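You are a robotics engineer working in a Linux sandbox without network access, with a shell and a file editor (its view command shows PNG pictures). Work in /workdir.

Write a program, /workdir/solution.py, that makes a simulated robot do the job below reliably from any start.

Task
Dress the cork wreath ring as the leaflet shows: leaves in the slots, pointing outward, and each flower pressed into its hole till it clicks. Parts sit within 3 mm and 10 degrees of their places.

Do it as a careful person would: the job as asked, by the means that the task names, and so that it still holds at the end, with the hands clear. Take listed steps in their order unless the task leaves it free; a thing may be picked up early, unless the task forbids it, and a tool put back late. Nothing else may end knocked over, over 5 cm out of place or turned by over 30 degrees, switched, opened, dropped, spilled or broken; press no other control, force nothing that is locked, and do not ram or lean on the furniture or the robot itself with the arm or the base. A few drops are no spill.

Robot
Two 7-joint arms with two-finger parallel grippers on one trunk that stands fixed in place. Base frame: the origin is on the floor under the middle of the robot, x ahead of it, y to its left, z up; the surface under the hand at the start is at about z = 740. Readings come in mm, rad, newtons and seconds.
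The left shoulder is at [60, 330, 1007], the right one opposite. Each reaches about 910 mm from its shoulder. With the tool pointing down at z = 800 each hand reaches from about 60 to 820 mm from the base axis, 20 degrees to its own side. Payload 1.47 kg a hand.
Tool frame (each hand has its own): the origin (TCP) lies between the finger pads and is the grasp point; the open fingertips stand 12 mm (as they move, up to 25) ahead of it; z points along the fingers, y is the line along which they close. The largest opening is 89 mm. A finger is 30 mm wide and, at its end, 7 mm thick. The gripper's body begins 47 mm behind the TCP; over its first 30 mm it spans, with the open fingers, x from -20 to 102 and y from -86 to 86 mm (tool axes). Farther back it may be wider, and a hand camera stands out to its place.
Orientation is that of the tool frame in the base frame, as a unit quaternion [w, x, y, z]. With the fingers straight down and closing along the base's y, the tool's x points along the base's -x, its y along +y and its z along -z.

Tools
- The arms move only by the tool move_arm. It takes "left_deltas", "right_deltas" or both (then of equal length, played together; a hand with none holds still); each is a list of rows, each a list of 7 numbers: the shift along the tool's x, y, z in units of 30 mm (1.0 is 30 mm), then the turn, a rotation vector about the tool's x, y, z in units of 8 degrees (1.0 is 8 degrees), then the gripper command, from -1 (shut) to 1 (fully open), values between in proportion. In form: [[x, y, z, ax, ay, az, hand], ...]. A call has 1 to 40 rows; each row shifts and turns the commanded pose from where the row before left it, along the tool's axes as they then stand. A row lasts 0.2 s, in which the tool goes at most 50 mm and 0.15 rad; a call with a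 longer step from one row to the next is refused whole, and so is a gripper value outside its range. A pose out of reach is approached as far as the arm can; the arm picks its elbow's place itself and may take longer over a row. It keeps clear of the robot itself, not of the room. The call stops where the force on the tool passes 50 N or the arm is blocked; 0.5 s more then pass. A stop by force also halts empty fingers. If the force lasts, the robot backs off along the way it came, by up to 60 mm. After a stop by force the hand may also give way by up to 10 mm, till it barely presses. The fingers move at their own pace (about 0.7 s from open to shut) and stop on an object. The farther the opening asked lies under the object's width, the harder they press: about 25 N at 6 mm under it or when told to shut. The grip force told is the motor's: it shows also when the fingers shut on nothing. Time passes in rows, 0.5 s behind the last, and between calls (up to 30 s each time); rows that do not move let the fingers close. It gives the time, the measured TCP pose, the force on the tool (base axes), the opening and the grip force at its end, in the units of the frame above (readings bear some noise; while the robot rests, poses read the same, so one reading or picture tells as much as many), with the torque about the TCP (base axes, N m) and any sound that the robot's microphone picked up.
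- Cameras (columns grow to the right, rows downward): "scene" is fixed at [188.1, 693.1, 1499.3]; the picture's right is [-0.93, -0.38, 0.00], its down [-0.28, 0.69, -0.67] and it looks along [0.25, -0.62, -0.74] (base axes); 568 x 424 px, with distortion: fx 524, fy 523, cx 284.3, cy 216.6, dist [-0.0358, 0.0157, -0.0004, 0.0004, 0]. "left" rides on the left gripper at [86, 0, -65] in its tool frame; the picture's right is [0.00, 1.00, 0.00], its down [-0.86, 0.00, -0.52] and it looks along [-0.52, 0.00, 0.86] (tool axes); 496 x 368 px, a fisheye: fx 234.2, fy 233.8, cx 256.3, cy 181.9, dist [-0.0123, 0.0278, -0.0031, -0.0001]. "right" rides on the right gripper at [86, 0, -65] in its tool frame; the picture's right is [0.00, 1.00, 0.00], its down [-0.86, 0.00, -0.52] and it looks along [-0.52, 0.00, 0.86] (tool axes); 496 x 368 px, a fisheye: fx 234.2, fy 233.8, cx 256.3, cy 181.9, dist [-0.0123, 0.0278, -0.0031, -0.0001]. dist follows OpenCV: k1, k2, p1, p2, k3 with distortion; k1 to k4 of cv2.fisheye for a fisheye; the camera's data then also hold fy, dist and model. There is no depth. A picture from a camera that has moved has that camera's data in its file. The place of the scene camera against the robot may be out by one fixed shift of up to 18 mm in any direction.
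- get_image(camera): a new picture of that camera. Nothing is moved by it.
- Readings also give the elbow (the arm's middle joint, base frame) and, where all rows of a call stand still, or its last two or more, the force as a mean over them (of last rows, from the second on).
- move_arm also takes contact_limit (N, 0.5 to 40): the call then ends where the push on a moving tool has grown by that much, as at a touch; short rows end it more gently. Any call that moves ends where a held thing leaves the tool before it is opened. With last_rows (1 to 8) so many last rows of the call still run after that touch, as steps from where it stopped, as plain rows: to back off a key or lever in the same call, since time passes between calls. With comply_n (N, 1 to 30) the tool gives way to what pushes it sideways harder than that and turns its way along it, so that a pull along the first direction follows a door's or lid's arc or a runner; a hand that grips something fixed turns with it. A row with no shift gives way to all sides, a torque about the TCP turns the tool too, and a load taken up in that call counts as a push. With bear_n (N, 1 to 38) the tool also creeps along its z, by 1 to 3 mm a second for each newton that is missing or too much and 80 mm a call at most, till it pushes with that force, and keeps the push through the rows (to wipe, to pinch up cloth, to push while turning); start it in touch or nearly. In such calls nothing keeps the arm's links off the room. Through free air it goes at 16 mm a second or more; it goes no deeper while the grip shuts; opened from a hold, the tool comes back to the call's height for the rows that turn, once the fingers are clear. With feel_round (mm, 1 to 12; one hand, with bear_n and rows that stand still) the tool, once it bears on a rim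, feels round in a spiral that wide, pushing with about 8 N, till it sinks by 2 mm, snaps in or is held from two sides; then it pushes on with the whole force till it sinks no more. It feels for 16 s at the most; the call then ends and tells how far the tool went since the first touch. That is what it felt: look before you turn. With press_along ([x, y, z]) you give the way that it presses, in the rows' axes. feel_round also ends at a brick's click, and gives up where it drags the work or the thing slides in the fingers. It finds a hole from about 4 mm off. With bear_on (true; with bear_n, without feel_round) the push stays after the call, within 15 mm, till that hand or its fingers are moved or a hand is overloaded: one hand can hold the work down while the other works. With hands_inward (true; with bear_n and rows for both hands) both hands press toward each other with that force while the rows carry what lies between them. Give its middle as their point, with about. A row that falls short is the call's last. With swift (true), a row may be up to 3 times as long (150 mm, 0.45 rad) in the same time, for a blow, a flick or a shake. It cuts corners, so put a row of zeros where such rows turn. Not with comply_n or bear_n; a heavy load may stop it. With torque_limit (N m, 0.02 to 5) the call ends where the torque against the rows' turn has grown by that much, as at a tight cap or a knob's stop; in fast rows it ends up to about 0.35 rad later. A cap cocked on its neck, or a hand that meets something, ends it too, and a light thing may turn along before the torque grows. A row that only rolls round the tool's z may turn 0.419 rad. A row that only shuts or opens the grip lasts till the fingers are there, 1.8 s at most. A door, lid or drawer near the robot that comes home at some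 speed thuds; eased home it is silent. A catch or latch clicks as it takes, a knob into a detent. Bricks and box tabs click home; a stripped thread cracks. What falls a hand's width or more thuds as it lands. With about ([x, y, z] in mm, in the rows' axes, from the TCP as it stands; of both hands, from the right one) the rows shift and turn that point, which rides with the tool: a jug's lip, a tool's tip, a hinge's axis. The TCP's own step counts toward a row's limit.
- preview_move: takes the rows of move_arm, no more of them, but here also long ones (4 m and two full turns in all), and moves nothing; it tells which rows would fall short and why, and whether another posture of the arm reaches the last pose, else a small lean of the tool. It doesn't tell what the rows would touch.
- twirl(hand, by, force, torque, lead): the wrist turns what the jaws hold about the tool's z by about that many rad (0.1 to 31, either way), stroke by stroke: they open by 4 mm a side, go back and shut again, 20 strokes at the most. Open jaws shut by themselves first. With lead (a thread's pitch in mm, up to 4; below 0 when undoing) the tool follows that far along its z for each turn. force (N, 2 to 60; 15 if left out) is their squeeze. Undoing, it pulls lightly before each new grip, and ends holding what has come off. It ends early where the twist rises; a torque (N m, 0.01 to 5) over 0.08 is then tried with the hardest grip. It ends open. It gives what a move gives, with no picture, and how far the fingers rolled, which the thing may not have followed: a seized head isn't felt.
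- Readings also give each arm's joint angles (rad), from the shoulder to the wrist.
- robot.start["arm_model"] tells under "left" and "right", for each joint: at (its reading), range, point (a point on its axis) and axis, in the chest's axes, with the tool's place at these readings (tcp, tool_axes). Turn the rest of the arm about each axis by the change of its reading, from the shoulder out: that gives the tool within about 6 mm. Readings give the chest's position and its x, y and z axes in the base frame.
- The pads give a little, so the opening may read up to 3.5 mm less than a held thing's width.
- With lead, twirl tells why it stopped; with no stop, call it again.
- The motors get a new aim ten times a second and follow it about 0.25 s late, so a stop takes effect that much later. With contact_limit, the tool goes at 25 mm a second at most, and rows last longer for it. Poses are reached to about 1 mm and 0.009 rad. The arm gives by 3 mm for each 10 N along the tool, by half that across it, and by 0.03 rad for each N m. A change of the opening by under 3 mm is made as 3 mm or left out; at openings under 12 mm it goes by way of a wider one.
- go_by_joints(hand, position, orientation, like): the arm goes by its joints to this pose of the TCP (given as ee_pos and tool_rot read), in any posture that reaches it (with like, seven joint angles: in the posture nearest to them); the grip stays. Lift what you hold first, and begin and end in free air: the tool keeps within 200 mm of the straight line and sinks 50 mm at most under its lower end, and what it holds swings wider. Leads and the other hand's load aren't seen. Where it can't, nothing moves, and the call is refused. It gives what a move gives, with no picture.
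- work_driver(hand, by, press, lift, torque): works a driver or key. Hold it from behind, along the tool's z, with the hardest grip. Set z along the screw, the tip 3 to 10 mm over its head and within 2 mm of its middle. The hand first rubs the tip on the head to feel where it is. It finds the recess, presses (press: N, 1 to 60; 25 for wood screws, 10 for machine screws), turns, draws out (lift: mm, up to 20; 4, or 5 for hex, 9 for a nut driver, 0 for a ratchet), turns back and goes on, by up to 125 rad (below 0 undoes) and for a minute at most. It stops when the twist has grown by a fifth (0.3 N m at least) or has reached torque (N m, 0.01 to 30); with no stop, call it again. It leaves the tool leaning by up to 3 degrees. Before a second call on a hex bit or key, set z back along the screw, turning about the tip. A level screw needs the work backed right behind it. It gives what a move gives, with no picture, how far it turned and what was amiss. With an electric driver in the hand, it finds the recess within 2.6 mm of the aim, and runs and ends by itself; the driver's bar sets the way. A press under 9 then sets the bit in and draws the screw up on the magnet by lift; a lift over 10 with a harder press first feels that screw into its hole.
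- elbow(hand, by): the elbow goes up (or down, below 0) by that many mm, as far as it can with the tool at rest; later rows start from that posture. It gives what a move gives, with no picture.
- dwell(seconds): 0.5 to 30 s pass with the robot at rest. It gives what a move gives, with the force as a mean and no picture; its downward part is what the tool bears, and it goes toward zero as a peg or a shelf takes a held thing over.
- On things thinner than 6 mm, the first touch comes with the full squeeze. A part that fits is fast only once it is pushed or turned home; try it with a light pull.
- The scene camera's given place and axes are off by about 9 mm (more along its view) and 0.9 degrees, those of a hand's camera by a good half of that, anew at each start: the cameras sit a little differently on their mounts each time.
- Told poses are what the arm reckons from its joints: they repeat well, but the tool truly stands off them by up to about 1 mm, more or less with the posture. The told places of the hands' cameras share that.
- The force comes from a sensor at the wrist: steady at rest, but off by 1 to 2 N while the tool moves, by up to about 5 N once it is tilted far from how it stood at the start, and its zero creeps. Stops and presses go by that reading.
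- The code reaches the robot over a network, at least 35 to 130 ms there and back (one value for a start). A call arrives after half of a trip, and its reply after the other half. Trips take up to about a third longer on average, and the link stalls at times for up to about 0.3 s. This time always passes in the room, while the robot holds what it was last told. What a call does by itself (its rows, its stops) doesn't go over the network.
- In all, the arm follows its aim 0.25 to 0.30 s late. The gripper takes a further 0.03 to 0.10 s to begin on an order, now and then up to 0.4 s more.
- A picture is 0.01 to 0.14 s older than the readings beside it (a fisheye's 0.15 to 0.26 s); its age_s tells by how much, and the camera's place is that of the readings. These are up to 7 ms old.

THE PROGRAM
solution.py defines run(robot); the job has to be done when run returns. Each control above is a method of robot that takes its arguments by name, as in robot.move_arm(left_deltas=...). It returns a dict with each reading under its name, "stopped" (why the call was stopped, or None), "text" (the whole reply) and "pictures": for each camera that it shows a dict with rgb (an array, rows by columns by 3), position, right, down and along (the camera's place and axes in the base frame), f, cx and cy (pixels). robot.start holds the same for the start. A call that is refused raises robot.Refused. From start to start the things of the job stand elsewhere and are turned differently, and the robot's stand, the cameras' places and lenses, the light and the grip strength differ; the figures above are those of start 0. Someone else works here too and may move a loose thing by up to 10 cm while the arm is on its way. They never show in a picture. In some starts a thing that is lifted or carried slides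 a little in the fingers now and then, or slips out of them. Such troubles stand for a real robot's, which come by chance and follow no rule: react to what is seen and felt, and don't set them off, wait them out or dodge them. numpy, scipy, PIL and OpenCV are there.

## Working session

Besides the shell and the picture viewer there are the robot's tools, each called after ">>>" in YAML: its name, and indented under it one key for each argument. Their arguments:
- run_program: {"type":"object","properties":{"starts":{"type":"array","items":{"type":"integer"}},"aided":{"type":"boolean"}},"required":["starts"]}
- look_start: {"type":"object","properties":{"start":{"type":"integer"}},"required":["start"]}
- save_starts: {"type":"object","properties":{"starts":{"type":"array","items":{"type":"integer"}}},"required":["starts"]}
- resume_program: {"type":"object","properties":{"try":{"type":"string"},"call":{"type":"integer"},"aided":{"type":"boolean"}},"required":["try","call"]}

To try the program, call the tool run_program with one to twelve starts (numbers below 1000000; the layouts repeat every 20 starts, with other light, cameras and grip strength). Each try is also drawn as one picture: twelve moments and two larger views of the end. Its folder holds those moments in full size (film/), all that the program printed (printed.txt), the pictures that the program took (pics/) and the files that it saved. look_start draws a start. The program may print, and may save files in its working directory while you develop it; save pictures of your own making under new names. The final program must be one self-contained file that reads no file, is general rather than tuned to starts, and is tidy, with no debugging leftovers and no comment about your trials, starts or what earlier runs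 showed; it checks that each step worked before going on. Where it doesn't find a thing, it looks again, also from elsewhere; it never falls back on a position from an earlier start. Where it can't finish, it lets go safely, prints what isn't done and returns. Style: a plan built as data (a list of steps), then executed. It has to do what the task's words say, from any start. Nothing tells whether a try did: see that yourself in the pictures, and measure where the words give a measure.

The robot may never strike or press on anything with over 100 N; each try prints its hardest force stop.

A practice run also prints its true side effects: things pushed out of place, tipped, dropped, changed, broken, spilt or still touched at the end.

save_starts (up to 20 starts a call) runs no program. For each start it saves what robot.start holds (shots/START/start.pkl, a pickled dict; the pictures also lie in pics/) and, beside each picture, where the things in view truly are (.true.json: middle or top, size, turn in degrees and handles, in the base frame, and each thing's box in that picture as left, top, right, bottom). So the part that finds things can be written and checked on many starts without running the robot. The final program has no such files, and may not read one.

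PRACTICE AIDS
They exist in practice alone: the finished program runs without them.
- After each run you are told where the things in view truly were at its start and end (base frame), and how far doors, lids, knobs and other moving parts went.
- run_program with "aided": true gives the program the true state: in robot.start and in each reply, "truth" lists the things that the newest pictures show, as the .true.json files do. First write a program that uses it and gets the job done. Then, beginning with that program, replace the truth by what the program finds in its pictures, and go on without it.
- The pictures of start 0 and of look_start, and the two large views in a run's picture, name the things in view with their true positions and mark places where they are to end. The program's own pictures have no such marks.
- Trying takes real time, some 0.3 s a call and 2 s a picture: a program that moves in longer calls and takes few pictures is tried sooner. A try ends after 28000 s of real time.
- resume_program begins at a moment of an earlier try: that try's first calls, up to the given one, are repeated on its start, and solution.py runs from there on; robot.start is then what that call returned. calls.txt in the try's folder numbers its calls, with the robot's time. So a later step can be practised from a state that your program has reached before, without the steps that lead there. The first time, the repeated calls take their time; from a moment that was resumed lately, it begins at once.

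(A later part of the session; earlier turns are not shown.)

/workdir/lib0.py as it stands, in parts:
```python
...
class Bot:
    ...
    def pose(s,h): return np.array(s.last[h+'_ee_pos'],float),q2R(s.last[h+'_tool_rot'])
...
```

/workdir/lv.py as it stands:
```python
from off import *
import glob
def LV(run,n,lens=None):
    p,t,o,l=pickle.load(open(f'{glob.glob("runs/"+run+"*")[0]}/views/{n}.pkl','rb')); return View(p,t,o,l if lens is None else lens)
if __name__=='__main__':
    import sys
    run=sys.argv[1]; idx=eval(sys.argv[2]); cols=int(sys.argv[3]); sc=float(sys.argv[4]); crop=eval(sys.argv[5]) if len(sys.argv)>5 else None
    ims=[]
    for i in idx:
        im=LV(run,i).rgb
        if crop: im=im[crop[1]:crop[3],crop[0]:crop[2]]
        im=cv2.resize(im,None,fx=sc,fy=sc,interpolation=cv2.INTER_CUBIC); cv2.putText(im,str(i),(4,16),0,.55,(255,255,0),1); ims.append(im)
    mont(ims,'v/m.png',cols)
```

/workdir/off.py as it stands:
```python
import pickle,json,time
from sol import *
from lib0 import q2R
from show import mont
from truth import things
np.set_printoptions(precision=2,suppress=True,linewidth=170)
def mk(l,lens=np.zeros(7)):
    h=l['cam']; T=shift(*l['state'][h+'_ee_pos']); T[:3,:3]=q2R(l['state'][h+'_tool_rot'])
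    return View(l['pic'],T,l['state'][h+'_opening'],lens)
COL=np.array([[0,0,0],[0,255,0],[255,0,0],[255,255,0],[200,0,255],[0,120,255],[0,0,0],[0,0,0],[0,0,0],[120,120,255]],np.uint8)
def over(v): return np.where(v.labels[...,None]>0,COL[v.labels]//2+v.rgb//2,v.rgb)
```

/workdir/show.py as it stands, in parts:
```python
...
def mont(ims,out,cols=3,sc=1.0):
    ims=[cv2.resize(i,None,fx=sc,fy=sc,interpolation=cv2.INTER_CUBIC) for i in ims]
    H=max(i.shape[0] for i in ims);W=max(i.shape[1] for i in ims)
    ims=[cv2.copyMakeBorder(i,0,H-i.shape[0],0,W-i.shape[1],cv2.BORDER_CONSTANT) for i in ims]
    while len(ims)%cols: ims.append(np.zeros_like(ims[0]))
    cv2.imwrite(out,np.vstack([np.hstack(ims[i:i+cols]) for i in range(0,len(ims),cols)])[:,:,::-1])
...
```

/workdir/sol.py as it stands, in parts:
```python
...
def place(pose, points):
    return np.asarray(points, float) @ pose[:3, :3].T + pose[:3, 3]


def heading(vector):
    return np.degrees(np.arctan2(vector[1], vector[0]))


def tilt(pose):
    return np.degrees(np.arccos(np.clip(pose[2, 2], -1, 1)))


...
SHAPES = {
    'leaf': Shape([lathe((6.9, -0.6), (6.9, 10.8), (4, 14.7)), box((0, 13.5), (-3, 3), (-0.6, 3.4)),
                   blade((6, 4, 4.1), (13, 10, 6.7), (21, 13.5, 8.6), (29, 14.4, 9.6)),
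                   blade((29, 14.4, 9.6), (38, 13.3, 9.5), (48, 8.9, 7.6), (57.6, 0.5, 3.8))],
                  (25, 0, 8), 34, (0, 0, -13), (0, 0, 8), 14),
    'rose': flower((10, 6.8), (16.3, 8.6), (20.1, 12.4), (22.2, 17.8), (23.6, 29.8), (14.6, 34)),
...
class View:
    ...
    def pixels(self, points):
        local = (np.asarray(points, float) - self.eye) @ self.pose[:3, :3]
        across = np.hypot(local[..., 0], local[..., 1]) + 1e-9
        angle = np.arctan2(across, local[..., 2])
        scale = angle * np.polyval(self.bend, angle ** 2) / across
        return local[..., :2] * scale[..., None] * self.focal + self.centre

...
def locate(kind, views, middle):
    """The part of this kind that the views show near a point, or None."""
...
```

View /workdir/v/m.png

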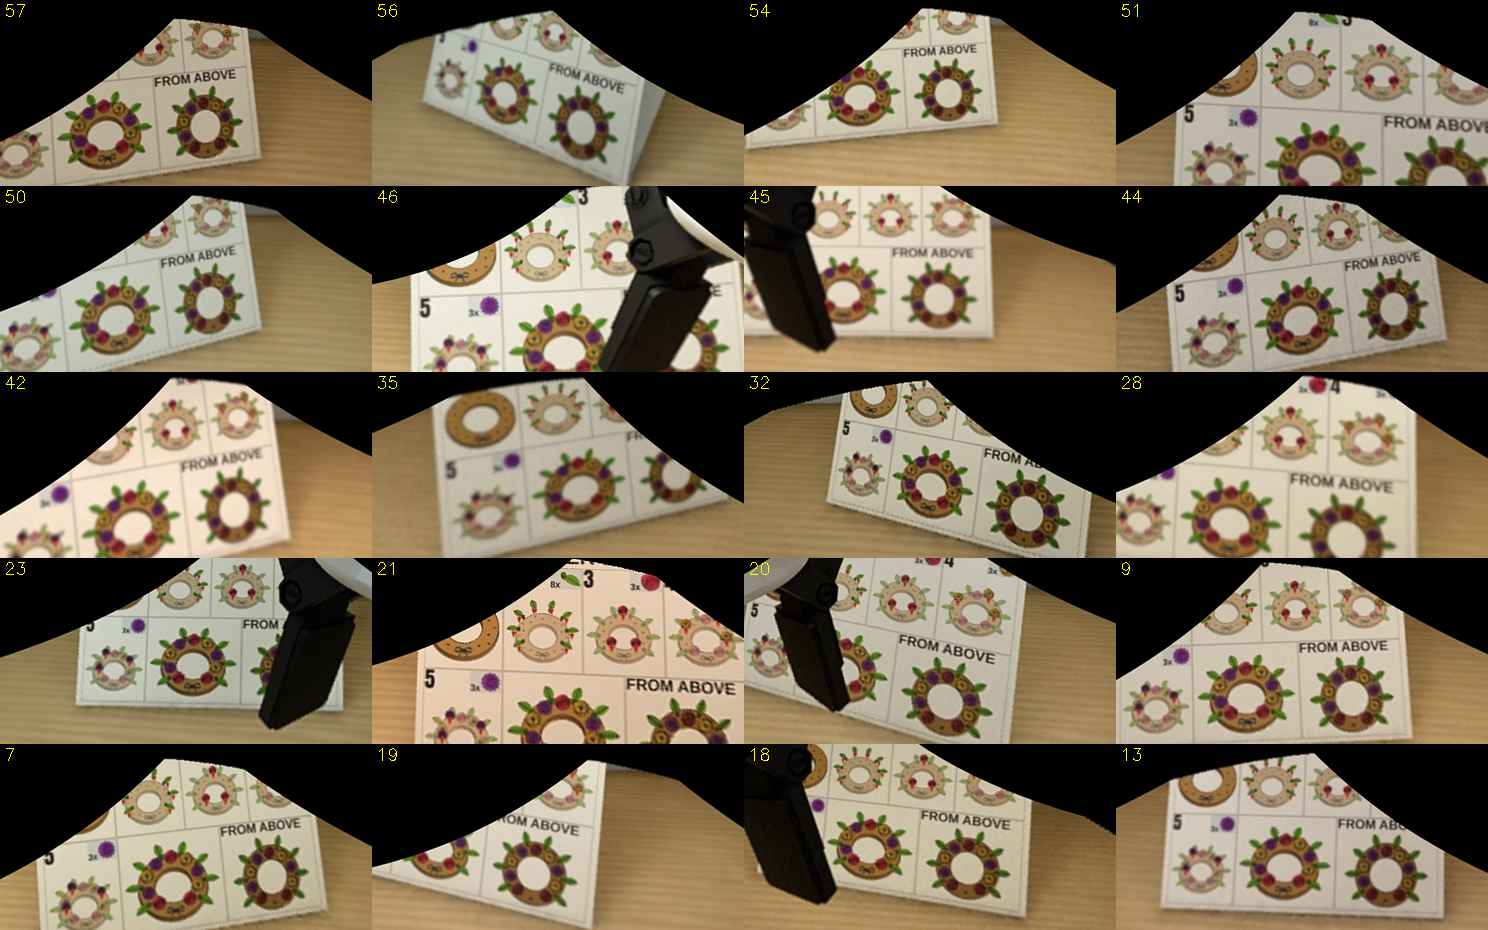

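>>> run_program:
  starts: [71,60,61,63,67,68,69,72,73,75,78,79]
  aided: true

```text
start 71: the program ran to its end; ended at 1304 s after 821 calls; force stops 0; side effects: none; picture: runs/022_start71/film.png
truly, at the start (base frame, mm): cork wreath ring middle [454.0, 135.0, 757.0], turned -87.0 degrees; leaf pick middle [309.0, 494.0, 759.0], turned -92.0 degrees; leaf pick middle [306.0, 387.0, 759.0], turned -92.0 degrees; leaf pick middle [524.0, 575.0, 747.0], turned -6.0 degrees; leaf pick middle [428.0, 558.0, 747.0], turned 10.0 degrees; leaf pick middle [429.0, 491.0, 759.0], turned -92.0 degrees; leaf pick middle [426.0, 384.0, 759.0], turned -92.0 degrees; leaf pick middle [489.0, 489.0, 759.0], turned -92.0 degrees; leaf pick middle [486.0, 382.0, 759.0], turned -92.0 degrees; paper rose middle [394.0, -343.0, 765.0], turned 81.0 degrees; paper poppy middle [480.0, -125.0, 769.0], turned -50.0 degrees; paper dahlia middle [272.0, -209.0, 756.0], turned -76.0 degrees; paper poppy middle [255.0, -288.0, 765.0], turned -177.0 degrees; paper rose middle [319.0, -333.0, 756.0], turned 173.0 degrees; paper dahlia middle [405.0, -200.0, 769.0], turned 110.0 degrees; paper poppy middle [488.0, -340.0, 765.0], turned 72.0 degrees
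truly, at the end (base frame, mm): cork wreath ring middle [439.0, 113.0, 757.0], turned -87.0 degrees; leaf pick middle [432.0, 253.0, 765.0], turned 93.0 degrees; leaf pick middle [351.0, 222.0, 765.0], turned 128.0 degrees; leaf pick middle [447.0, -27.0, 765.0], turned -87.0 degrees; leaf pick middle [528.0, 4.0, 765.0], turned -50.0 degrees; leaf pick middle [362.0, -5.0, 765.0], turned -123.0 degrees; leaf pick middle [575.0, 78.0, 765.0], turned -14.0 degrees; leaf pick middle [570.0, 164.0, 765.0], turned 22.0 degrees; leaf pick middle [515.0, 231.0, 765.0], turned 57.0 degrees; paper rose middle [357.0, 166.0, 775.0], turned -52.0 degrees; paper poppy middle [464.0, 207.0, 775.0], turned 77.0 degrees; paper dahlia middle [474.0, 22.0, 775.0], turned -66.0 degrees; paper poppy middle [414.0, 19.0, 775.0], turned 160.0 degrees; paper rose middle [364.0, 52.0, 775.0], turned -145.0 degrees; paper dahlia middle [514.0, 174.0, 775.0], turned 68.0 degrees; paper poppy middle [520.0, 60.0, 775.0], turned -40.0 degrees
The wreath is dressed.

start 60: the program ran to its end; ended at 1380 s after 867 calls; force stops 0; side effects: none; picture: runs/022_start60/film.png
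truly, at the start (base frame, mm): cork wreath ring middle [405.0, -29.0, 757.0], turned -19.0 degrees; leaf pick middle [315.0, 350.0, 759.0], turned -90.0 degrees; leaf pick middle [293.0, 219.0, 759.0], turned -46.0 degrees; leaf pick middle [517.0, 406.0, 754.0], turned -70.0 degrees; leaf pick middle [375.0, 243.0, 759.0], turned -90.0 degrees; leaf pick middle [435.0, 350.0, 759.0], turned -90.0 degrees; leaf pick middle [435.0, 243.0, 759.0], turned -90.0 degrees; leaf pick middle [568.0, 266.0, 751.0], turned -89.0 degrees; leaf pick middle [510.0, 233.0, 759.0], turned -177.0 degrees; paper rose middle [276.0, -360.0, 765.0], turned 29.0 degrees; paper poppy middle [538.0, -252.0, 756.0], turned 81.0 degrees; paper dahlia middle [387.0, -512.0, 765.0], turned 149.0 degrees; paper poppy middle [273.0, -518.0, 765.0], turned -143.0 degrees; paper rose middle [273.0, -258.0, 756.0], turned -140.0 degrees; paper dahlia middle [405.0, -350.0, 769.0], turned 110.0 degrees; paper poppy middle [480.0, -425.0, 769.0], turned 150.0 degrees
truly, at the end (base frame, mm): cork wreath ring middle [407.0, -23.0, 757.0], turned -19.0 degrees; leaf pick middle [539.0, -69.0, 765.0], turned -19.0 degrees; leaf pick middle [327.0, 92.0, 765.0], turned 125.0 degrees; leaf pick middle [487.0, -138.0, 765.0], turned -55.0 degrees; leaf pick middle [410.0, 117.0, 765.0], turned 90.0 degrees; leaf pick middle [541.0, 17.0, 765.0], turned 17.0 degrees; leaf pick middle [272.0, -63.0, 765.0], turned -163.0 degrees; leaf pick middle [274.0, 23.0, 765.0], turned 161.0 degrees; paper rose middle [435.0, -116.0, 775.0], turned 51.0 degrees; paper poppy middle [484.0, -82.0, 775.0], turned -64.0 degrees; paper dahlia middle [310.0, -21.0, 775.0], turned -83.0 degrees; paper poppy middle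 [330.0, 36.0, 775.0], turned -35.0 degrees; paper rose middle [327.0, -78.0, 775.0], turned 1.0 degrees; paper dahlia middle [379.0, 70.0, 775.0], turned 133.0 degrees; paper poppy middle [487.0, 32.0, 775.0], turned -80.0 degrees; paper dahlia middle [504.0, -25.0, 775.0], turned -89.0 degrees
The wreath is dressed.

start 61: the program ran to its end; ended at 1255 s after 815 calls; force stops 0; side effects: none; picture: runs/022_start61/film.png
truly, at the start (base frame, mm): cork wreath ring middle [413.0, 34.0, 757.0], turned -97.0 degrees; leaf pick middle [296.0, 386.0, 759.0], turned 25.0 degrees; leaf pick middle [309.0, 282.0, 759.0], turned -92.0 degrees; leaf pick middle [264.0, 482.0, 747.0], turned 159.0 degrees; leaf pick middle [553.0, 467.0, 747.0], turned 7.0 degrees; leaf pick middle [433.0, 384.0, 759.0], turned -92.0 degrees; leaf pick middle [429.0, 277.0, 759.0], turned -92.0 degrees; leaf pick middle [493.0, 382.0, 759.0], turned -92.0 degrees; leaf pick middle [489.0, 275.0, 759.0], turned -92.0 degrees; paper rose middle [286.0, -466.0, 765.0], turned 82.0 degrees; paper poppy middle [496.0, -198.0, 769.0], turned -42.0 degrees; paper dahlia middle [385.0, -446.0, 765.0], turned -87.0 degrees; paper poppy middle [441.0, -357.0, 769.0], turned 38.0 degrees; paper rose middle [292.0, -373.0, 762.0], turned 97.0 degrees; paper dahlia middle [432.0, -282.0, 769.0], turned 118.0 degrees; paper poppy middle [476.0, -443.0, 765.0], turned -75.0 degrees
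truly, at the end (base frame, mm): cork wreath ring middle [416.0, 36.0, 757.0], turned -95.0 degrees; leaf pick middle [489.0, -85.0, 765.0], turned -59.0 degrees; leaf pick middle [344.0, 156.0, 765.0], turned 121.0 degrees; leaf pick middle [324.0, -70.0, 765.0], turned -131.0 degrees; leaf pick middle [404.0, -104.0, 765.0], turned -95.0 degrees; leaf pick middle [429.0, 176.0, 765.0], turned 86.0 degrees; leaf pick middle [553.0, 67.0, 765.0], turned 13.0 degrees; leaf pick middle [545.0, -19.0, 765.0], turned -23.0 degrees; leaf pick middle [509.0, 142.0, 765.0], turned 49.0 degrees; paper rose middle [513.0, 28.0, 775.0], turned -175.0 degrees; paper poppy middle [490.0, -28.0, 775.0], turned -19.0 degrees; paper dahlia middle [438.0, -59.0, 775.0], turned -70.0 degrees; paper poppy middle [454.0, 125.0, 775.0], turned 56.0 degrees; paper rose middle [333.0, -14.0, 775.0], turned -94.0 degrees; paper dahlia middle [395.0, 130.0, 775.0], turned 140.0 degrees; paper poppy middle [379.0, -53.0, 775.0], turned -93.0 degrees
The wreath is dressed.

start 63: the program ran to its end; ended at 1493 s after 965 calls; force stops 0; side effects: none; picture: runs/022_start63/film.png
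truly, at the start (base frame, mm): cork wreath ring middle [456.0, -20.0, 757.0], turned 24.0 degrees; leaf pick middle [365.0, 350.0, 759.0], turned -90.0 degrees; leaf pick middle [365.0, 243.0, 759.0], turned -90.0 degrees; leaf pick middle [425.0, 389.0, 759.0], turned -48.0 degrees; leaf pick middle [298.0, 330.0, 747.0], turned -128.0 degrees; leaf pick middle [485.0, 350.0, 759.0], turned -90.0 degrees; leaf pick middle [485.0, 243.0, 759.0], turned -90.0 degrees; leaf pick middle [574.0, 315.0, 754.0], turned 154.0 degrees; leaf pick middle [545.0, 243.0, 759.0], turned -90.0 degrees; paper rose middle [311.0, -491.0, 765.0], turned -87.0 degrees; paper poppy middle [583.0, -359.0, 756.0], turned 29.0 degrees; paper dahlia middle [321.0, -405.0, 756.0], turned -117.0 degrees; paper poppy middle [455.0, -425.0, 769.0], turned 30.0 degrees; paper rose middle [380.0, -275.0, 769.0], turned 70.0 degrees; paper dahlia middle [402.0, -509.0, 765.0], turned -103.0 degrees; paper poppy middle [530.0, -425.0, 769.0], turned 150.0 degrees
truly, at the end (base frame, mm): cork wreath ring middle [459.0, -17.0, 757.0], turned 24.0 degrees; leaf pick middle [365.0, 87.0, 765.0], turned 132.0 degrees; leaf pick middle [444.0, 123.0, 765.0], turned 97.0 degrees; leaf pick middle [322.0, 12.0, 765.0], turned 168.0 degrees; leaf pick middle [331.0, -75.0, 765.0], turned -156.0 degrees; leaf pick middle [530.0, 105.0, 765.0], turned 60.0 degrees; leaf pick middle [596.0, -46.0, 765.0], turned -12.0 degrees; leaf pick middle [390.0, -139.0, 765.0], turned -120.0 degrees; leaf pick middle [587.0, 40.0, 765.0], turned 24.0 degrees; paper rose middle [420.0, 71.0, 775.0], turned -22.0 degrees; paper poppy middle [363.0, -27.0, 775.0], turned -7.0 degrees; paper dahlia middle [387.0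, -82.0, 775.0], turned 166.0 degrees; paper poppy middle [479.0, 78.0, 775.0], turned 43.0 degrees; paper rose middle [544.0, -65.0, 775.0], turned 104.0 degrees; paper dahlia middle [375.0, 31.0, 775.0], turned -3.0 degrees; paper poppy middle [556.0, -7.0, 775.0], turned -109.0 degrees
put: the leaf is no longer where it was
The wreath is dressed.

start 67: the program ran to its end; ended at 1403 s after 905 calls; force stops 0; side effects: none; picture: runs/022_start67/film.png
truly, at the start (base frame, mm): cork wreath ring middle [567.0, 56.0, 757.0], turned -69.0 degrees; leaf pick middle [465.0, 450.0, 759.0], turned -90.0 degrees; leaf pick middle [465.0, 343.0, 759.0], turned -90.0 degrees; leaf pick middle [545.0, 529.0, 747.0], turned -10.0 degrees; leaf pick middle [396.0, 443.0, 747.0], turned 154.0 degrees; leaf pick middle [585.0, 450.0, 759.0], turned -90.0 degrees; leaf pick middle [585.0, 343.0, 759.0], turned -90.0 degrees; leaf pick middle [674.0, 488.0, 754.0], turned 145.0 degrees; leaf pick middle [645.0, 343.0, 759.0], turned -90.0 degrees; paper rose middle [406.0, -181.0, 765.0], turned 91.0 degrees; paper poppy middle [630.0, -175.0, 769.0], turned -50.0 degrees; paper dahlia middle [425.0, -257.0, 765.0], turned -151.0 degrees; paper poppy middle [555.0, -325.0, 769.0], turned 30.0 degrees; paper rose middle [480.0, -175.0, 769.0], turned 70.0 degrees; paper dahlia middle [555.0, -250.0, 769.0], turned 110.0 degrees; paper poppy middle [610.0, -419.0, 765.0], turned -45.0 degrees
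truly, at the end (base frame, mm): cork wreath ring middle [523.0, 42.0, 757.0], turned -70.0 degrees; leaf pick middle [476.0, 173.0, 765.0], turned 109.0 degrees; leaf pick middle [664.0, 47.0, 765.0], turned 3.0 degrees; leaf pick middle [486.0, -93.0, 765.0], turned -105.0 degrees; leaf pick middle [407.0, 120.0, 765.0], turned 146.0 degrees; leaf pick middle [563.0, 176.0, 765.0], turned 73.0 degrees; leaf pick middle [640.0, -36.0, 765.0], turned -32.0 degrees; leaf pick middle [572.0, -90.0, 765.0], turned -69.0 degrees; leaf pick middle [634.0, 128.0, 765.0], turned 37.0 degrees; paper rose middle [469.0, -39.0, 775.0], turned 1.0 degrees; paper poppy middle [520.0, 138.0, 775.0], turned 126.0 degrees; paper dahlia middle [583.0, -35.0, 775.0], turned 63.0 degrees; paper poppy middle [617.0, 15.0, 775.0], turned -35.0 degrees; paper rose middle [430.0, 68.0, 775.0], turned 139.0 degrees; paper dahlia middle [578.0, 122.0, 775.0], turned -118.0 degrees; paper poppy middle [527.0, -55.0, 775.0], turned -24.0 degrees
put: the left arm did not get through: stopped in row 5 (left hand): the held thing left the tool; the commanded pose is now the measured one
The wreath is dressed.

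start 68: the program ran to its end; ended at 1178 s after 793 calls; force stops 0; side effects: none; picture: runs/022_start68/film.png
truly, at the start (base frame, mm): cork wreath ring middle [458.0, 57.0, 757.0], turned 9.0 degrees; leaf pick middle [320.0, 434.0, 759.0], turned -91.0 degrees; leaf pick middle [318.0, 327.0, 759.0], turned -91.0 degrees; leaf pick middle [508.0, 525.0, 747.0], turned -2.0 degrees; leaf pick middle [361.0, 523.0, 747.0], turned -20.0 degrees; leaf pick middle [440.0, 432.0, 759.0], turned -91.0 degrees; leaf pick middle [438.0, 325.0, 759.0], turned -91.0 degrees; leaf pick middle [500.0, 431.0, 759.0], turned -91.0 degrees; leaf pick middle [498.0, 324.0, 759.0], turned -91.0 degrees; paper rose middle [359.0, -357.0, 765.0], turned 21.0 degrees; paper poppy middle [499.0, -167.0, 769.0], turned -55.0 degrees; paper dahlia middle [520.0, -408.0, 765.0], turned -80.0 degrees; paper poppy middle [255.0, -298.0, 765.0], turned 111.0 degrees; paper rose middle [350.0, -153.0, 769.0], turned 65.0 degrees; paper dahlia middle [417.0, -235.0, 769.0], turned 105.0 degrees; paper poppy middle [485.0, -316.0, 769.0], turned 145.0 degrees
truly, at the end (base frame, mm): cork wreath ring middle [455.0, 60.0, 757.0], turned 11.0 degrees; leaf pick middle [593.0, 86.0, 765.0], turned 11.0 degrees; leaf pick middle [582.0, 0.0, 765.0], turned -25.0 degrees; leaf pick middle [360.0, -43.0, 765.0], turned -132.0 degrees; leaf pick middle [318.0, 34.0, 765.0], turned -169.0 degrees; leaf pick middle [551.0, 162.0, 765.0], turned 47.0 degrees; leaf pick middle [388.0, 183.0, 765.0], turned 119.0 degrees; leaf pick middle [473.0, 199.0, 765.0], turned 83.0 degrees; leaf pick middle [329.0, 119.0, 765.0], turned 154.0 degrees; paper rose middle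 [414.0, -28.0, 775.0], turned -16.0 degrees; paper poppy middle [552.0, 48.0, 775.0], turned -159.0 degrees; paper dahlia middle [371.0, 13.0, 775.0], turned 94.0 degrees; paper poppy middle [359.0, 72.0, 775.0], turned -171.0 degrees; paper rose middle [437.0, 155.0, 775.0], turned -145.0 degrees; paper dahlia middle [385.0, 126.0, 775.0], turned 147.0 degrees; paper poppy middle [497.0, 148.0, 775.0], turned -72.0 degrees
The wreath is dressed.

start 69: the program ran to its end; ended at 1150 s after 764 calls; force stops 0; side effects: none; picture: runs/022_start69/film.png
truly, at the start (base frame, mm): cork wreath ring middle [523.0, 90.0, 757.0], turned -174.0 degrees; leaf pick middle [365.0, 450.0, 759.0], turned -90.0 degrees; leaf pick middle [365.0, 343.0, 759.0], turned -90.0 degrees; leaf pick middle [297.0, 504.0, 747.0], turned 132.0 degrees; leaf pick middle [425.0, 343.0, 759.0], turned -90.0 degrees; leaf pick middle [485.0, 450.0, 759.0], turned -90.0 degrees; leaf pick middle [485.0, 343.0, 759.0], turned -90.0 degrees; leaf pick middle [573.0, 467.0, 754.0], turned -140.0 degrees; leaf pick middle [615.0, 286.0, 751.0], turned -95.0 degrees; paper rose middle [322.0, -287.0, 765.0], turned 12.0 degrees; paper poppy middle [467.0, -411.0, 765.0], turned -122.0 degrees; paper dahlia middle [426.0, -245.0, 769.0], turned 0.0 degrees; paper poppy middle [512.0, -306.0, 769.0], turned 40.0 degrees; paper rose middle [413.0, -171.0, 769.0], turned 80.0 degrees; paper dahlia middle [500.0, -232.0, 769.0], turned 120.0 degrees; paper poppy middle [560.0, -389.0, 765.0], turned 117.0 degrees
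truly, at the end (base frame, mm): cork wreath ring middle [498.0, 70.0, 757.0], turned -174.0 degrees; leaf pick middle [603.0, 163.0, 765.0], turned 41.0 degrees; leaf pick middle [555.0, -58.0, 765.0], turned -65.0 degrees; leaf pick middle [469.0, -67.0, 765.0], turned -101.0 degrees; leaf pick middle [620.0, 0.0, 765.0], turned -29.0 degrees; leaf pick middle [637.0, 84.0, 765.0], turned 6.0 degrees; leaf pick middle [377.0, 141.0, 765.0], turned 148.0 degrees; leaf pick middle [358.0, 56.0, 765.0], turned -174.0 degrees; leaf pick middle [393.0, -24.0, 765.0], turned -138.0 degrees; paper rose middle [508.0, -27.0, 775.0], turned -7.0 degrees; paper poppy middle [449.0, -14.0, 775.0], turned -146.0 degrees; paper dahlia middle [563.0, -2.0, 775.0], turned -143.0 degrees; paper poppy middle [593.0, 49.0, 775.0], turned -22.0 degrees; paper rose middle [547.0, 154.0, 775.0], turned 175.0 degrees; paper dahlia middle [587.0, 109.0, 775.0], turned 49.0 degrees; paper poppy middle [403.0, 90.0, 775.0], turned -154.0 degrees
The wreath is dressed.

start 72: the program ran to its end; ended at 1150 s after 743 calls; force stops 0; side effects: none; picture: runs/022_start72/film.png
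truly, at the start (base frame, mm): cork wreath ring middle [563.0, -22.0, 757.0], turned 57.0 degrees; leaf pick middle [449.0, 351.0, 759.0], turned 7.0 degrees; leaf pick middle [465.0, 243.0, 759.0], turned -90.0 degrees; leaf pick middle [525.0, 350.0, 759.0], turned -90.0 degrees; leaf pick middle [718.0, 390.0, 747.0], turned 44.0 degrees; leaf pick middle [585.0, 350.0, 759.0], turned -90.0 degrees; leaf pick middle [585.0, 243.0, 759.0], turned -90.0 degrees; leaf pick middle [645.0, 350.0, 759.0], turned -90.0 degrees; leaf pick middle [645.0, 243.0, 759.0], turned -90.0 degrees; paper rose middle [655.0, -475.0, 765.0], turned 27.0 degrees; paper poppy middle [654.0, -270.0, 769.0], turned -51.0 degrees; paper dahlia middle [502.0, -342.0, 769.0], turned -11.0 degrees; paper poppy middle [577.0, -343.0, 769.0], turned 173.0 degrees; paper rose middle [504.0, -267.0, 769.0], turned 69.0 degrees; paper dahlia middle [411.0, -321.0, 765.0], turned -6.0 degrees; paper poppy middle [466.0, -503.0, 765.0], turned 77.0 degrees
truly, at the end (base frame, mm): cork wreath ring middle [562.0, -20.0, 757.0], turned 58.0 degrees; leaf pick middle [692.0, 32.0, 765.0], turned 22.0 degrees; leaf pick middle [488.0, -140.0, 765.0], turned -122.0 degrees; leaf pick middle [552.0, 119.0, 765.0], turned 94.0 degrees; leaf pick middle [432.0, -74.0, 765.0], turned -157.0 degrees; leaf pick middle [425.0, 13.0, 765.0], turned 166.0 degrees; leaf pick middle [572.0, -160.0, 765.0], turned -86.0 degrees; leaf pick middle [472.0, 87.0, 765.0], turned 130.0 degrees; leaf pick middle [636.0, 99.0, 765.0], turned 58.0 degrees; paper rose middle [480.0, 31.0, 775.0], turned 52.0 degrees; paper poppy middle [636.0, 42.0, 775.0], turned 23.0 degrees; paper dahlia middle [585.0, 74.0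, 775.0], turned 142.0 degrees; paper poppy middle [525.0, 69.0, 775.0], turned 52.0 degrees; paper rose middle [599.0, -110.0, 775.0], turned -9.0 degrees; paper dahlia middle [465.0, -28.0, 775.0], turned 103.0 degrees; paper poppy middle [488.0, -83.0, 775.0], turned 47.0 degrees
The wreath is dressed.

start 73: the program ran to its end; ended at 1243 s after 826 calls; force stops 0; side effects: none; picture: runs/022_start73/film.png
truly, at the start (base frame, mm): cork wreath ring middle [531.0, -52.0, 757.0], turned 9.0 degrees; leaf pick middle [404.0, 306.0, 759.0], turned -82.0 degrees; leaf pick middle [419.0, 200.0, 759.0], turned -82.0 degrees; leaf pick middle [474.0, 423.0, 747.0], turned -138.0 degrees; leaf pick middle [479.0, 208.0, 759.0], turned -82.0 degrees; leaf pick middle [540.0, 443.0, 751.0], turned 67.0 degrees; leaf pick middle [538.0, 216.0, 759.0], turned -82.0 degrees; leaf pick middle [583.0, 331.0, 759.0], turned -82.0 degrees; leaf pick middle [597.0, 225.0, 759.0], turned -82.0 degrees; paper rose middle [361.0, -381.0, 765.0], turned -80.0 degrees; paper poppy middle [580.0, -275.0, 769.0], turned -50.0 degrees; paper dahlia middle [359.0, -515.0, 765.0], turned 14.0 degrees; paper poppy middle [357.0, -270.0, 765.0], turned 156.0 degrees; paper rose middle [430.0, -275.0, 769.0], turned 70.0 degrees; paper dahlia middle [477.0, -513.0, 765.0], turned -32.0 degrees; paper poppy middle [574.0, -483.0, 756.0], turned -5.0 degrees
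truly, at the end (base frame, mm): cork wreath ring middle [506.0, -35.0, 757.0], turned 9.0 degrees; leaf pick middle [381.0, 30.0, 765.0], turned 153.0 degrees; leaf pick middle [644.0, -14.0, 765.0], turned 8.0 degrees; leaf pick middle [366.0, -54.0, 765.0], turned -176.0 degrees; leaf pick middle [606.0, 64.0, 765.0], turned 44.0 degrees; leaf pick middle [406.0, -134.0, 765.0], turned -135.0 degrees; leaf pick middle [443.0, 91.0, 765.0], turned 117.0 degrees; leaf pick middle [630.0, -98.0, 765.0], turned -27.0 degrees; leaf pick middle [528.0, 104.0, 765.0], turned 80.0 degrees; paper rose middle [461.0, -121.0, 775.0], turned -103.0 degrees; paper poppy middle [550.0, 52.0, 775.0], turned 94.0 degrees; paper dahlia middle [419.0, -78.0, 775.0], turned 172.0 degrees; paper poppy middle [601.0, -50.0, 775.0], turned -150.0 degrees; paper rose middle [491.0, 61.0, 775.0], turned 74.0 degrees; paper dahlia middle [437.0, 34.0, 775.0], turned 53.0 degrees; paper poppy middle [410.0, -19.0, 775.0], turned -13.0 degrees
The wreath is dressed.

start 75: the program ran to its end; ended at 2147 s after 1464 calls; force stops 0; side effects: none; picture: runs/022_start75/film.png
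truly, at the start (base frame, mm): cork wreath ring middle [536.0, -79.0, 757.0], turned 24.0 degrees; leaf pick middle [415.0, 300.0, 759.0], turned -90.0 degrees; leaf pick middle [330.0, 153.0, 751.0], turned -109.0 degrees; leaf pick middle [355.0, 381.0, 747.0], turned 150.0 degrees; leaf pick middle [355.0, 273.0, 747.0], turned -122.0 degrees; leaf pick middle [535.0, 300.0, 759.0], turned -90.0 degrees; leaf pick middle [535.0, 193.0, 759.0], turned -90.0 degrees; leaf pick middle [595.0, 300.0, 759.0], turned -90.0 degrees; leaf pick middle [624.0, 160.0, 754.0], turned 146.0 degrees; paper rose middle [414.0, -568.0, 765.0], turned 139.0 degrees; paper poppy middle [580.0, -325.0, 769.0], turned -50.0 degrees; paper dahlia middle [372.0, -489.0, 756.0], turned 125.0 degrees; paper poppy middle [588.0, -565.0, 765.0], turned -4.0 degrees; paper rose middle [430.0, -325.0, 769.0], turned 70.0 degrees; paper dahlia middle [505.0, -400.0, 769.0], turned 110.0 degrees; paper poppy middle [580.0, -475.0, 769.0], turned 150.0 degrees
truly, at the end (base frame, mm): cork wreath ring middle [502.0, -55.0, 757.0], turned 24.0 degrees; leaf pick middle [486.0, 85.0, 765.0], turned 96.0 degrees; leaf pick middle [373.0, -113.0, 765.0], turned -156.0 degrees; leaf pick middle [433.0, -177.0, 765.0], turned -120.0 degrees; leaf pick middle [364.0, -27.0, 765.0], turned 169.0 degrees; leaf pick middle [571.0, 67.0, 765.0], turned 60.0 degrees; leaf pick middle [630.0, 2.0, 765.0], turned 23.0 degrees; leaf pick middle [639.0, -83.0, 765.0], turned -12.0 degrees; leaf pick middle [407.0, 48.0, 765.0], turned 133.0 degrees; paper rose middle [482.0, -150.0, 775.0], turned 147.0 degrees; paper poppy middle [521.0, 40.0, 775.0], turned -48.0 degrees; paper dahlia middle [519.0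, -327.0, 783.0], turned -149.0 degrees; paper poppy middle [406.0, -66.0, 775.0], turned 118.0 degrees; paper rose middle [586.0, -103.0, 775.0], turned 121.0 degrees; paper dahlia middle [573.0, 10.0, 775.0], turned 88.0 degrees; paper poppy middle [598.0, -44.0, 775.0], turned -110.0 degrees
put: the dahlia does not go into hole 8
put: hole 8 and the dahlia could not be lined up
put: hole 8 and the dahlia could not be lined up
put: no dahlia could be taken
put: hole 8 and the dahlia could not be lined up
put: hole 8 and the dahlia could not be lined up
Not done: dahlia in hole 8

start 78: the program ran to its end; ended at 1180 s after 797 calls; force stops 0; side effects: none; picture: runs/022_start78/film.png
truly, at the start (base frame, mm): cork wreath ring middle [464.0, 45.0, 757.0], turned -74.0 degrees; leaf pick middle [299.0, 455.0, 751.0], turned 80.0 degrees; leaf pick middle [365.0, 342.0, 759.0], turned -90.0 degrees; leaf pick middle [618.0, 276.0, 747.0], turned -36.0 degrees; leaf pick middle [503.0, 540.0, 747.0], turned 23.0 degrees; leaf pick middle [485.0, 449.0, 759.0], turned -90.0 degrees; leaf pick middle [485.0, 342.0, 759.0], turned -90.0 degrees; leaf pick middle [545.0, 449.0, 759.0], turned -90.0 degrees; leaf pick middle [545.0, 342.0, 759.0], turned -90.0 degrees; paper rose middle [322.0, -328.0, 756.0], turned 99.0 degrees; paper poppy middle [530.0, -175.0, 769.0], turned -50.0 degrees; paper dahlia middle [380.0, -250.0, 769.0], turned -10.0 degrees; paper poppy middle [490.0, -385.0, 765.0], turned -85.0 degrees; paper rose middle [380.0, -175.0, 769.0], turned 70.0 degrees; paper dahlia middle [455.0, -250.0, 769.0], turned 110.0 degrees; paper poppy middle [364.0, -419.0, 765.0], turned -30.0 degrees
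truly, at the end (base frame, mm): cork wreath ring middle [464.0, 46.0, 757.0], turned -73.0 degrees; leaf pick middle [417.0, -87.0, 765.0], turned -110.0 degrees; leaf pick middle [575.0, -39.0, 765.0], turned -38.0 degrees; leaf pick middle [504.0, -88.0, 765.0], turned -74.0 degrees; leaf pick middle [353.0, 131.0, 765.0], turned 143.0 degrees; leaf pick middle [579.0, 125.0, 765.0], turned 35.0 degrees; leaf pick middle [511.0, 178.0, 765.0], turned 71.0 degrees; leaf pick middle [604.0, 43.0, 765.0], turned -1.0 degrees; leaf pick middle [424.0, 180.0, 765.0], turned 107.0 degrees; paper rose middle [405.0, -31.0, 775.0], turned 57.0 degrees; paper poppy middle [466.0, 143.0, 775.0], turned 102.0 degrees; paper dahlia middle [519.0, -34.0, 775.0], turned -1.0 degrees; paper poppy middle [555.0, 14.0, 775.0], turned -176.0 degrees; paper rose middle [557.0, 74.0, 775.0], turned -21.0 degrees; paper dahlia middle [409.0, 126.0, 775.0], turned 140.0 degrees; paper poppy middle [461.0, -51.0, 775.0], turned -26.0 degrees
The wreath is dressed.

start 79: the program ran to its end; ended at 1227 s after 806 calls; force stops 0; side effects: none; picture: runs/022_start79/film.png
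truly, at the start (base frame, mm): cork wreath ring middle [454.0, 4.0, 757.0], turned 148.0 degrees; leaf pick middle [365.0, 400.0, 759.0], turned -90.0 degrees; leaf pick middle [291.0, 261.0, 751.0], turned -86.0 degrees; leaf pick middle [343.0, 475.0, 747.0], turned -45.0 degrees; leaf pick middle [425.0, 293.0, 759.0], turned -90.0 degrees; leaf pick middle [485.0, 400.0, 759.0], turned -90.0 degrees; leaf pick middle [485.0, 293.0, 759.0], turned -90.0 degrees; leaf pick middle [648.0, 415.0, 751.0], turned -28.0 degrees; leaf pick middle [545.0, 293.0, 759.0], turned -90.0 degrees; paper rose middle [305.0, -368.0, 765.0], turned 63.0 degrees; paper poppy middle [392.0, -462.0, 765.0], turned 44.0 degrees; paper dahlia middle [380.0, -300.0, 769.0], turned -10.0 degrees; paper poppy middle [455.0, -375.0, 769.0], turned 30.0 degrees; paper rose middle [380.0, -225.0, 769.0], turned 70.0 degrees; paper dahlia middle [306.0, -236.0, 765.0], turned 66.0 degrees; paper poppy middle [537.0, -424.0, 765.0], turned -53.0 degrees
truly, at the end (base frame, mm): cork wreath ring middle [457.0, 11.0, 757.0], turned 148.0 degrees; leaf pick middle [510.0, -119.0, 765.0], turned -69.0 degrees; leaf pick middle [423.0, -126.0, 765.0], turned -104.0 degrees; leaf pick middle [317.0, 1.0, 765.0], turned -177.0 degrees; leaf pick middle [338.0, 85.0, 765.0], turned 148.0 degrees; leaf pick middle [597.0, 21.0, 765.0], turned 4.0 degrees; leaf pick middle [576.0, -63.0, 765.0], turned -33.0 degrees; leaf pick middle [350.0, -80.0, 765.0], turned -140.0 degrees; leaf pick middle [404.0, 141.0, 765.0], turned 112.0 degrees; paper rose middle [406.0, -72.0, 775.0], turned 36.0 degrees; paper poppy middle [367.0, -26.0, 775.0], turned -178.0 degrees; paper dahlia middle [551.0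, -12.0, 775.0], turned 54.0 degrees; paper poppy middle [394.0, 85.0, 775.0], turned 81.0 degrees; paper rose middle [450.0, 108.0, 775.0], turned 56.0 degrees; paper dahlia middle [464.0, -86.0, 775.0], turned 44.0 degrees; paper poppy middle [519.0, -63.0, 775.0], turned -9.0 degrees
The wreath is dressed.
```

```bash
cd /workdir; n=$(grep -n "try hole 8 0" runs/022_start75/log.txt | head -1 | cut -d: -f1); tail -n +$((n-5)) runs/022_start75/log.txt | grep -v "board" | cut -c1-130 | head -85
```

```text
1279s p142 laid [500.0 -340.0 781.4] 54.00 -150.00 -4.45
1293s p145 part dahlia [514.6 -331.5 765.7] 54.96 0.08 -150.16 0.89 (0.17 [18.4 -32.1 -150.2])
1299s p146 still 0.93 [18.4 -32.1 -150.2] 0.17
1304s p146 grip 43.20 [0.9 1.5 0.7] [-0.4 0.0 0.1]
1322s p147 held [13.4 -1.2 0.0] [0.0 2.0 0.0]
1322s p147 try hole 8 0
1327s p147   push 3 [0.8 -0.2 0.9] [0.4 3.2 1.6] False
1329s p147   push 6 [0.6 -0.7 -1.8] [0.5 2.6 0.9] False
1331s p147   push 6 [0.3 -0.3 -2.2] [0.1 3.0 1.4] False
1333s p148 held [0.2 0.1 0.0] [-0.0 1.0 0.0]
1333s p148 UNSEEN True False
1335s p149 held [-0.8 0.1 -0.0] [-0.0 0.0 0.0]
1335s p149 UNSEEN True False
1344s p150 ring [503.2 -54.0] -65.46
1354s p151 held [1.3 -0.1 0.0] [0.0 1.0 -0.0]
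1354s p151 try hole 8 1
1358s p151   push 3 [1.6 -0.0 3.4] [0.7 2.4 0.2] False
1361s p152 held [5.0 -0.1 -0.0] [-0.0 1.0 0.0]
1361s p152 try hole 8 2
1364s p152   push 3 [0.0 -0.5 9.8] [1.0 1.2 1.0] False
1366s p153 held [16.1 -0.7 -0.0] [0.0 1.0 -0.0]
1366s p153 try hole 8 3
1372s p153   push 3 [-0.9 0.4 1.2] [0.9 1.2 1.3] False
1374s p153   push 6 [-1.0 0.5 1.2] [0.7 1.1 1.8] False
1376s p154 held [2.8 -0.2 0.0] [0.0 1.0 0.0]
1376s p154 try hole 8 4
1381s p154   push 3 [1.2 -0.3 0.9] [1.1 1.1 0.7] False
1383s p154   push 6 [1.1 -0.2 0.9] [1.0 0.7 1.1] False
1385s p155 held [0.5 -0.1 0.0] [0.0 1.0 -0.0]
1385s p155 try hole 8 5
1391s p155   push 3 [0.4 0.2 0.5] [0.7 1.4 1.3] False
1393s p155   push 6 [0.3 0.2 0.6] [0.5 1.3 1.4] False
1395s p156 held [2.2 0.4 -0.0] [-0.0 3.0 0.0]
1395s p156 try hole 8 6
1400s p156   push 3 [-0.2 -0.5 3.4] [1.6 1.3 1.3] False
1402s p157 held [7.3 -0.5 -0.0] [-0.0 -1.0 0.0]
1402s p157 try hole 8 7
1408s p157   push 3 [1.6 0.5 -1.1] [1.3 1.5 1.3] False
1410s p157   push 6 [1.5 0.7 -1.1] [0.7 1.1 1.8] False
1412s p158 held [0.7 0.2 0.0] [0.0 -3.0 -0.0]
1412s p158 try hole 8 8
1419s p158   push 3 [-1.2 -0.6 -4.4] [1.2 1.4 1.0] False
1420s p158   push 6 [-1.3 -0.4 -4.5] [1.0 1.3 2.2] False
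1423s p159 held [-8.8 0.1 0.0] [-0.0 2.0 0.0]
1423s p159 try hole 8 9
1428s p159   push 3 [-0.7 1.7 1.6] [1.4 1.3 1.9] False
1431s p160 held [3.5 0.1 0.0] [0.0 0.0 -0.0]
1431s p160 try hole 8 10
1436s p160   push 3 [-0.6 -1.5 0.2] [1.4 1.1 1.6] False
1438s p160   push 6 [-0.8 -1.4 0.2] [1.0 1.0 2.1] False
1439s p160 TROUBLE put the dahlia does not go into hole 8 
1458s p160 laid [500.0 -340.0 781.4] 54.00 -150.00 -7.23
1470s p161 ring [502.7 -53.6] -65.33
1513s p171 loose ((p [680.0 478.0] 0) (p [735.0 492.0] 0) (p [770.0 530.0] 0) (d [462.0 -360.0] 0))
1531s p174 part dahlia [462.7 -364.7 756.5] 0.02 0.00 -100.89 0.95 (0.02 [0.0 18.0 180.0])
1536s p175 still 0.89 [0.0 18.0 180.0] 0.02
1540s p175 grip 42.80 [1.4 1.7 1.2] [-0.2 0.4 -0.2]
1553s p176 UNSEEN False True
1555s p177 UNSEEN False True
1563s p178 ring [502.7 -54.0] -65.46
1573s p179 UNSEEN False True
1575s p180 UNSEEN False True
1577s p181 UNSEEN False True
1577s p181 TROUBLE put hole 8 and the dahlia could not be lined up 
1595s p181 laid [500.0 -340.0 781.4] 54.00 -150.00 3.06
1608s p182 ring [503.1 -53.9] -65.45
1645s p190 loose ((p [680.0 482.0] 0) (p [735.0 495.0] 0) (d [522.0 -325.0] 0))
1664s p193 part dahlia [520.1 -327.9 756.5] 0.01 0.00 -73.21 0.94 (0.00 [0.0 18.0 180.0])
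1668s p194 still 0.88 [0.0 18.0 180.0] 0.00
1672s p194 grip 42.80 [1.9 1.8 0.9] [0.5 0.2 0.3]
1685s p195 UNSEEN False True
1687s p196 UNSEEN False True
1695s p197 ring [501.6 -52.0] -64.48
1703s p198 UNSEEN False True
1705s p199 UNSEEN False True
1707s p200 UNSEEN False True
1707s p200 TROUBLE put hole 8 and the dahlia could not be lined up 
1725s p200 laid [500.0 -340.0 781.4] 54.00 -150.00 2.68
1738s p201 ring [503.5 -54.6] -66.08
1784s p211 loose ((p [680.0 480.0] 0) (p [735.0 492.0] 0) (p [770.0 532.0] 0) (d [520.0 -325.0] 0))
1803s p214 none [520.0 -325.0 774.0] 3
1816s p217 none [520.0 -325.0 774.0] 3
1816s p217 TROUBLE put no dahlia could be taken 
1821s p218 ring [503.3 -54.8] -65.74
1858s p226 loose ((l [452.0 -355.0] 0) (p [680.0 480.0] 0) (p [735.0 498.0] 0) (d [458.0 -352.0] 0))
```

```bash
cd /workdir; n=$(grep -n "try hole 8 0" runs/022_start75/log.txt | head -1 | cut -d: -f1); sed -n "$((n-12)),$((n-5))p" runs/022_start75/log.txt | cut -c1-160; tail -22 runs/022_start75/log.txt | grep -v "board\|UNSEEN" | cut -c1-160; python3 lv.py 022_start75 "[139,140,141,143,144,145,146,147,152,153,172,173,174,175,176,212,213,214]" 6 1.0 "(130,90,378,330)"
```

```text
1225s p138 held [0.6 -0.2 -0.0] [-0.0 -2.0 -0.0]
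1225s p138 try hole 6 0
1236s p138   push 3 [-0.9 -0.3 -8.7] [1.0 0.4 0.3] False
1238s p138   push 8 [-0.5 0.4 -13.9] [-0.2 -0.6 6.3] True
1254s p141 part dahlia [381.5 -488.5 746.9] 54.53 -0.03 -175.96 0.88 None
1258s p142 still 0.86 [-0.0 0.0 -176.0] 0.16
1263s p142 grip 43.20 [1.1 1.3 0.6] [0.3 -0.2 0.3]
1279s p142 laid [500.0 -340.0 781.4] 54.00 -150.00 -4.45
1918s p236 TROUBLE put hole 8 and the dahlia could not be lined up 
1936s p236 laid [487.5 -435.0 781.4] 54.00 -150.00 4.63
1949s p237 ring [503.5 -54.2] -65.71
1994s p247 loose ((p [678.0 478.0] 0) (p [735.0 492.0] 0) (p [770.0 530.0] 0) (d [508.0 -418.0] 0))
2014s p250 part dahlia [507.4 -420.6 756.6] 0.01 0.00 -84.24 0.95 (0.02 [4.7 17.4 165.0])
2019s p251 still 0.88 [4.7 17.4 165.0] 0.02
2023s p251 grip 43.90 [1.6 2.1 0.6] [0.0 -0.2 0.2]
2049s p254 ring [503.6 -54.8] -66.15
2062s p257 TROUBLE put hole 8 and the dahlia could not be lined up 
2080s p257 laid [500.0 -340.0 781.4] 54.00 -150.00 3.32
2093s p258 ring [503.1 -53.8] -65.31
2128s p266 loose ((p [680.0 480.0] 0) (p [735.0 498.0] 0) (d [520.0 -325.0] 0))
2136s p267 ring [504.3 -55.6] -66.07
```

View /workdir/v/m.png

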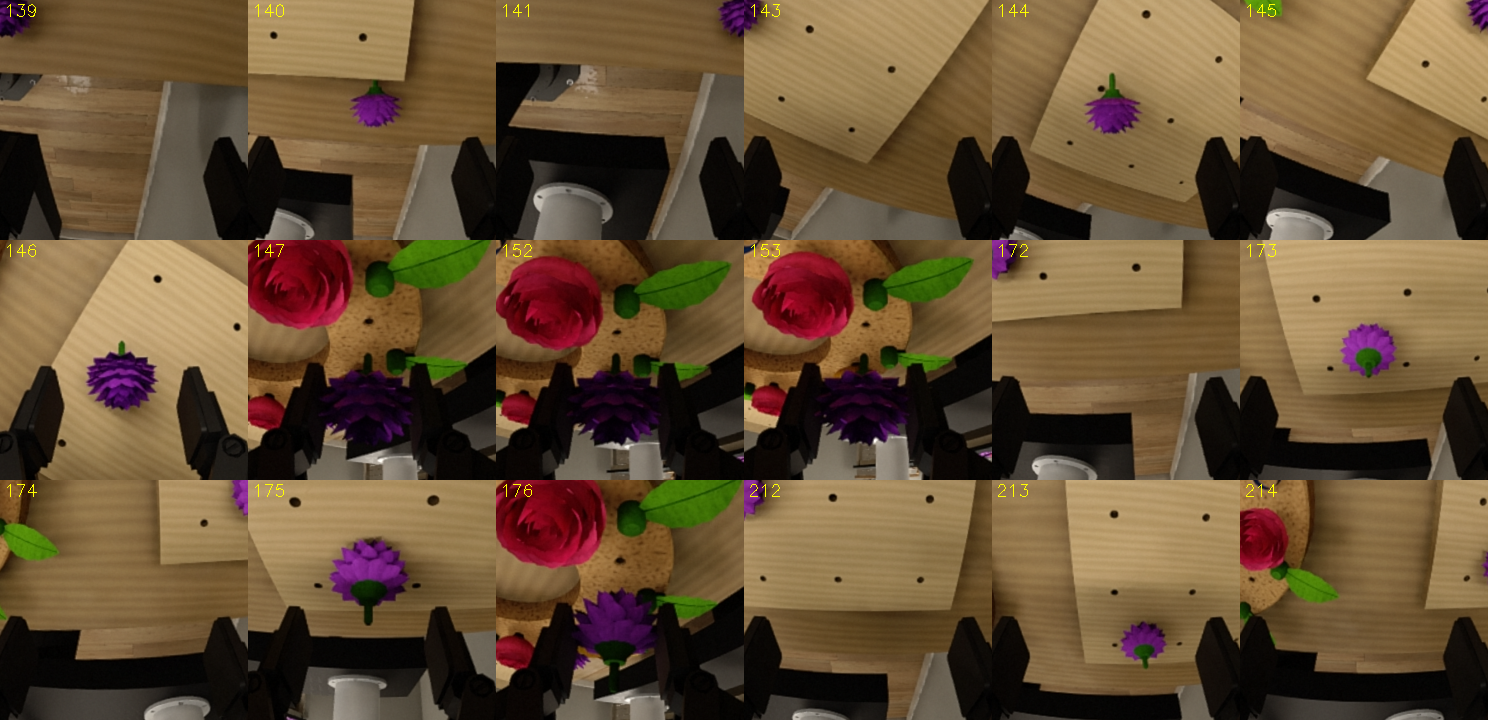

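```bash
cd /workdir; cat > t44.py <<'E'
from lv import *
run='022_start75'
def drawp(v,kind,pose,im,col=(255,255,0),s=3,o=(0,0)):
    for piece in SHAPES[kind].pieces:
        h=cv2.convexHull(np.round((v.pixels(place(pose,piece))+.5-o)*s).astype(np.int32)); cv2.polylines(im,[h],True,col,1)
def crop(v,pt,half=50,s=3):
    c=v.pixels(pt).round().astype(int); o=np.clip(c-half,0,(496-2*half,368-2*half))
    im=v.rgb[o[1]:o[1]+2*half,o[0]:o[0]+2*half]; im=(255*(im/255)**.6).astype(np.uint8)
    return cv2.resize(im,None,fx=s,fy=s,interpolation=cv2.INTER_CUBIC),o
if __name__=='__main__':
  ims=[]
  for e,at in ((141,(370,-489,762)),(145,(500,-340,780)),(174,(462,-364,780))):
    vs=[LV(run,n) for n in (e-2,e-1,e)]
    p=locate('dahlia',vs,np.array(at,float))
    for f in locate.found: print(e,f.pose[:3,3],round(tilt(f.pose)),round(heading(f.pose[:,2])),round(f.quality,3))
    for v in vs+[LV(run,e+1),LV(run,e+2)][:1+(e==145)]:
        im,o=crop(v,place(p.pose,(0,0,15)) if len(ims)!=8 else place(v.tool,(0,0,30))); drawp(v,'dahlia',p.pose,im,o=o); ims.append(im)
  mont(ims,'v/m.png',5)
E
python3 t44.py
```

```text
141 [ 381.48 -488.49  746.9 ] 55 -176 0.877
141 [ 386.25 -489.14  756.27] 88 -179 0.803
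141 [ 347.63 -489.27  757.77] 88 -2 0.783
141 [ 368.46 -489.41  774.  ] 180 145 0.753
141 [ 368.4  -489.41  739.58] 0 -147 0.712
145 [ 514.58 -331.49  765.73] 55 -150 0.889
145 [ 518.56 -329.26  774.06] 88 -150 0.793
145 [ 515.02 -346.67  763.86] 54 144 0.784
145 [ 483.35 -345.77  775.57] 88 20 0.773
145 [ 503.76 -337.89  757.96] 0 126 0.773
145 [ 503.75 -337.86  792.61] 180 -72 0.742
174 [ 462.71 -364.65  756.49] 0 -101 0.954
174 [ 448.59 -363.74  762.63] 54 -3 0.917
174 [ 462.72 -364.59  790.86] 180 -5 0.913
174 [ 476.76 -369.16  763.15] 54 162 0.865
174 [ 454.34 -380.16  773.02] 88 61 0.858
174 [ 466.83 -381.66  772.94] 88 103 0.837
```

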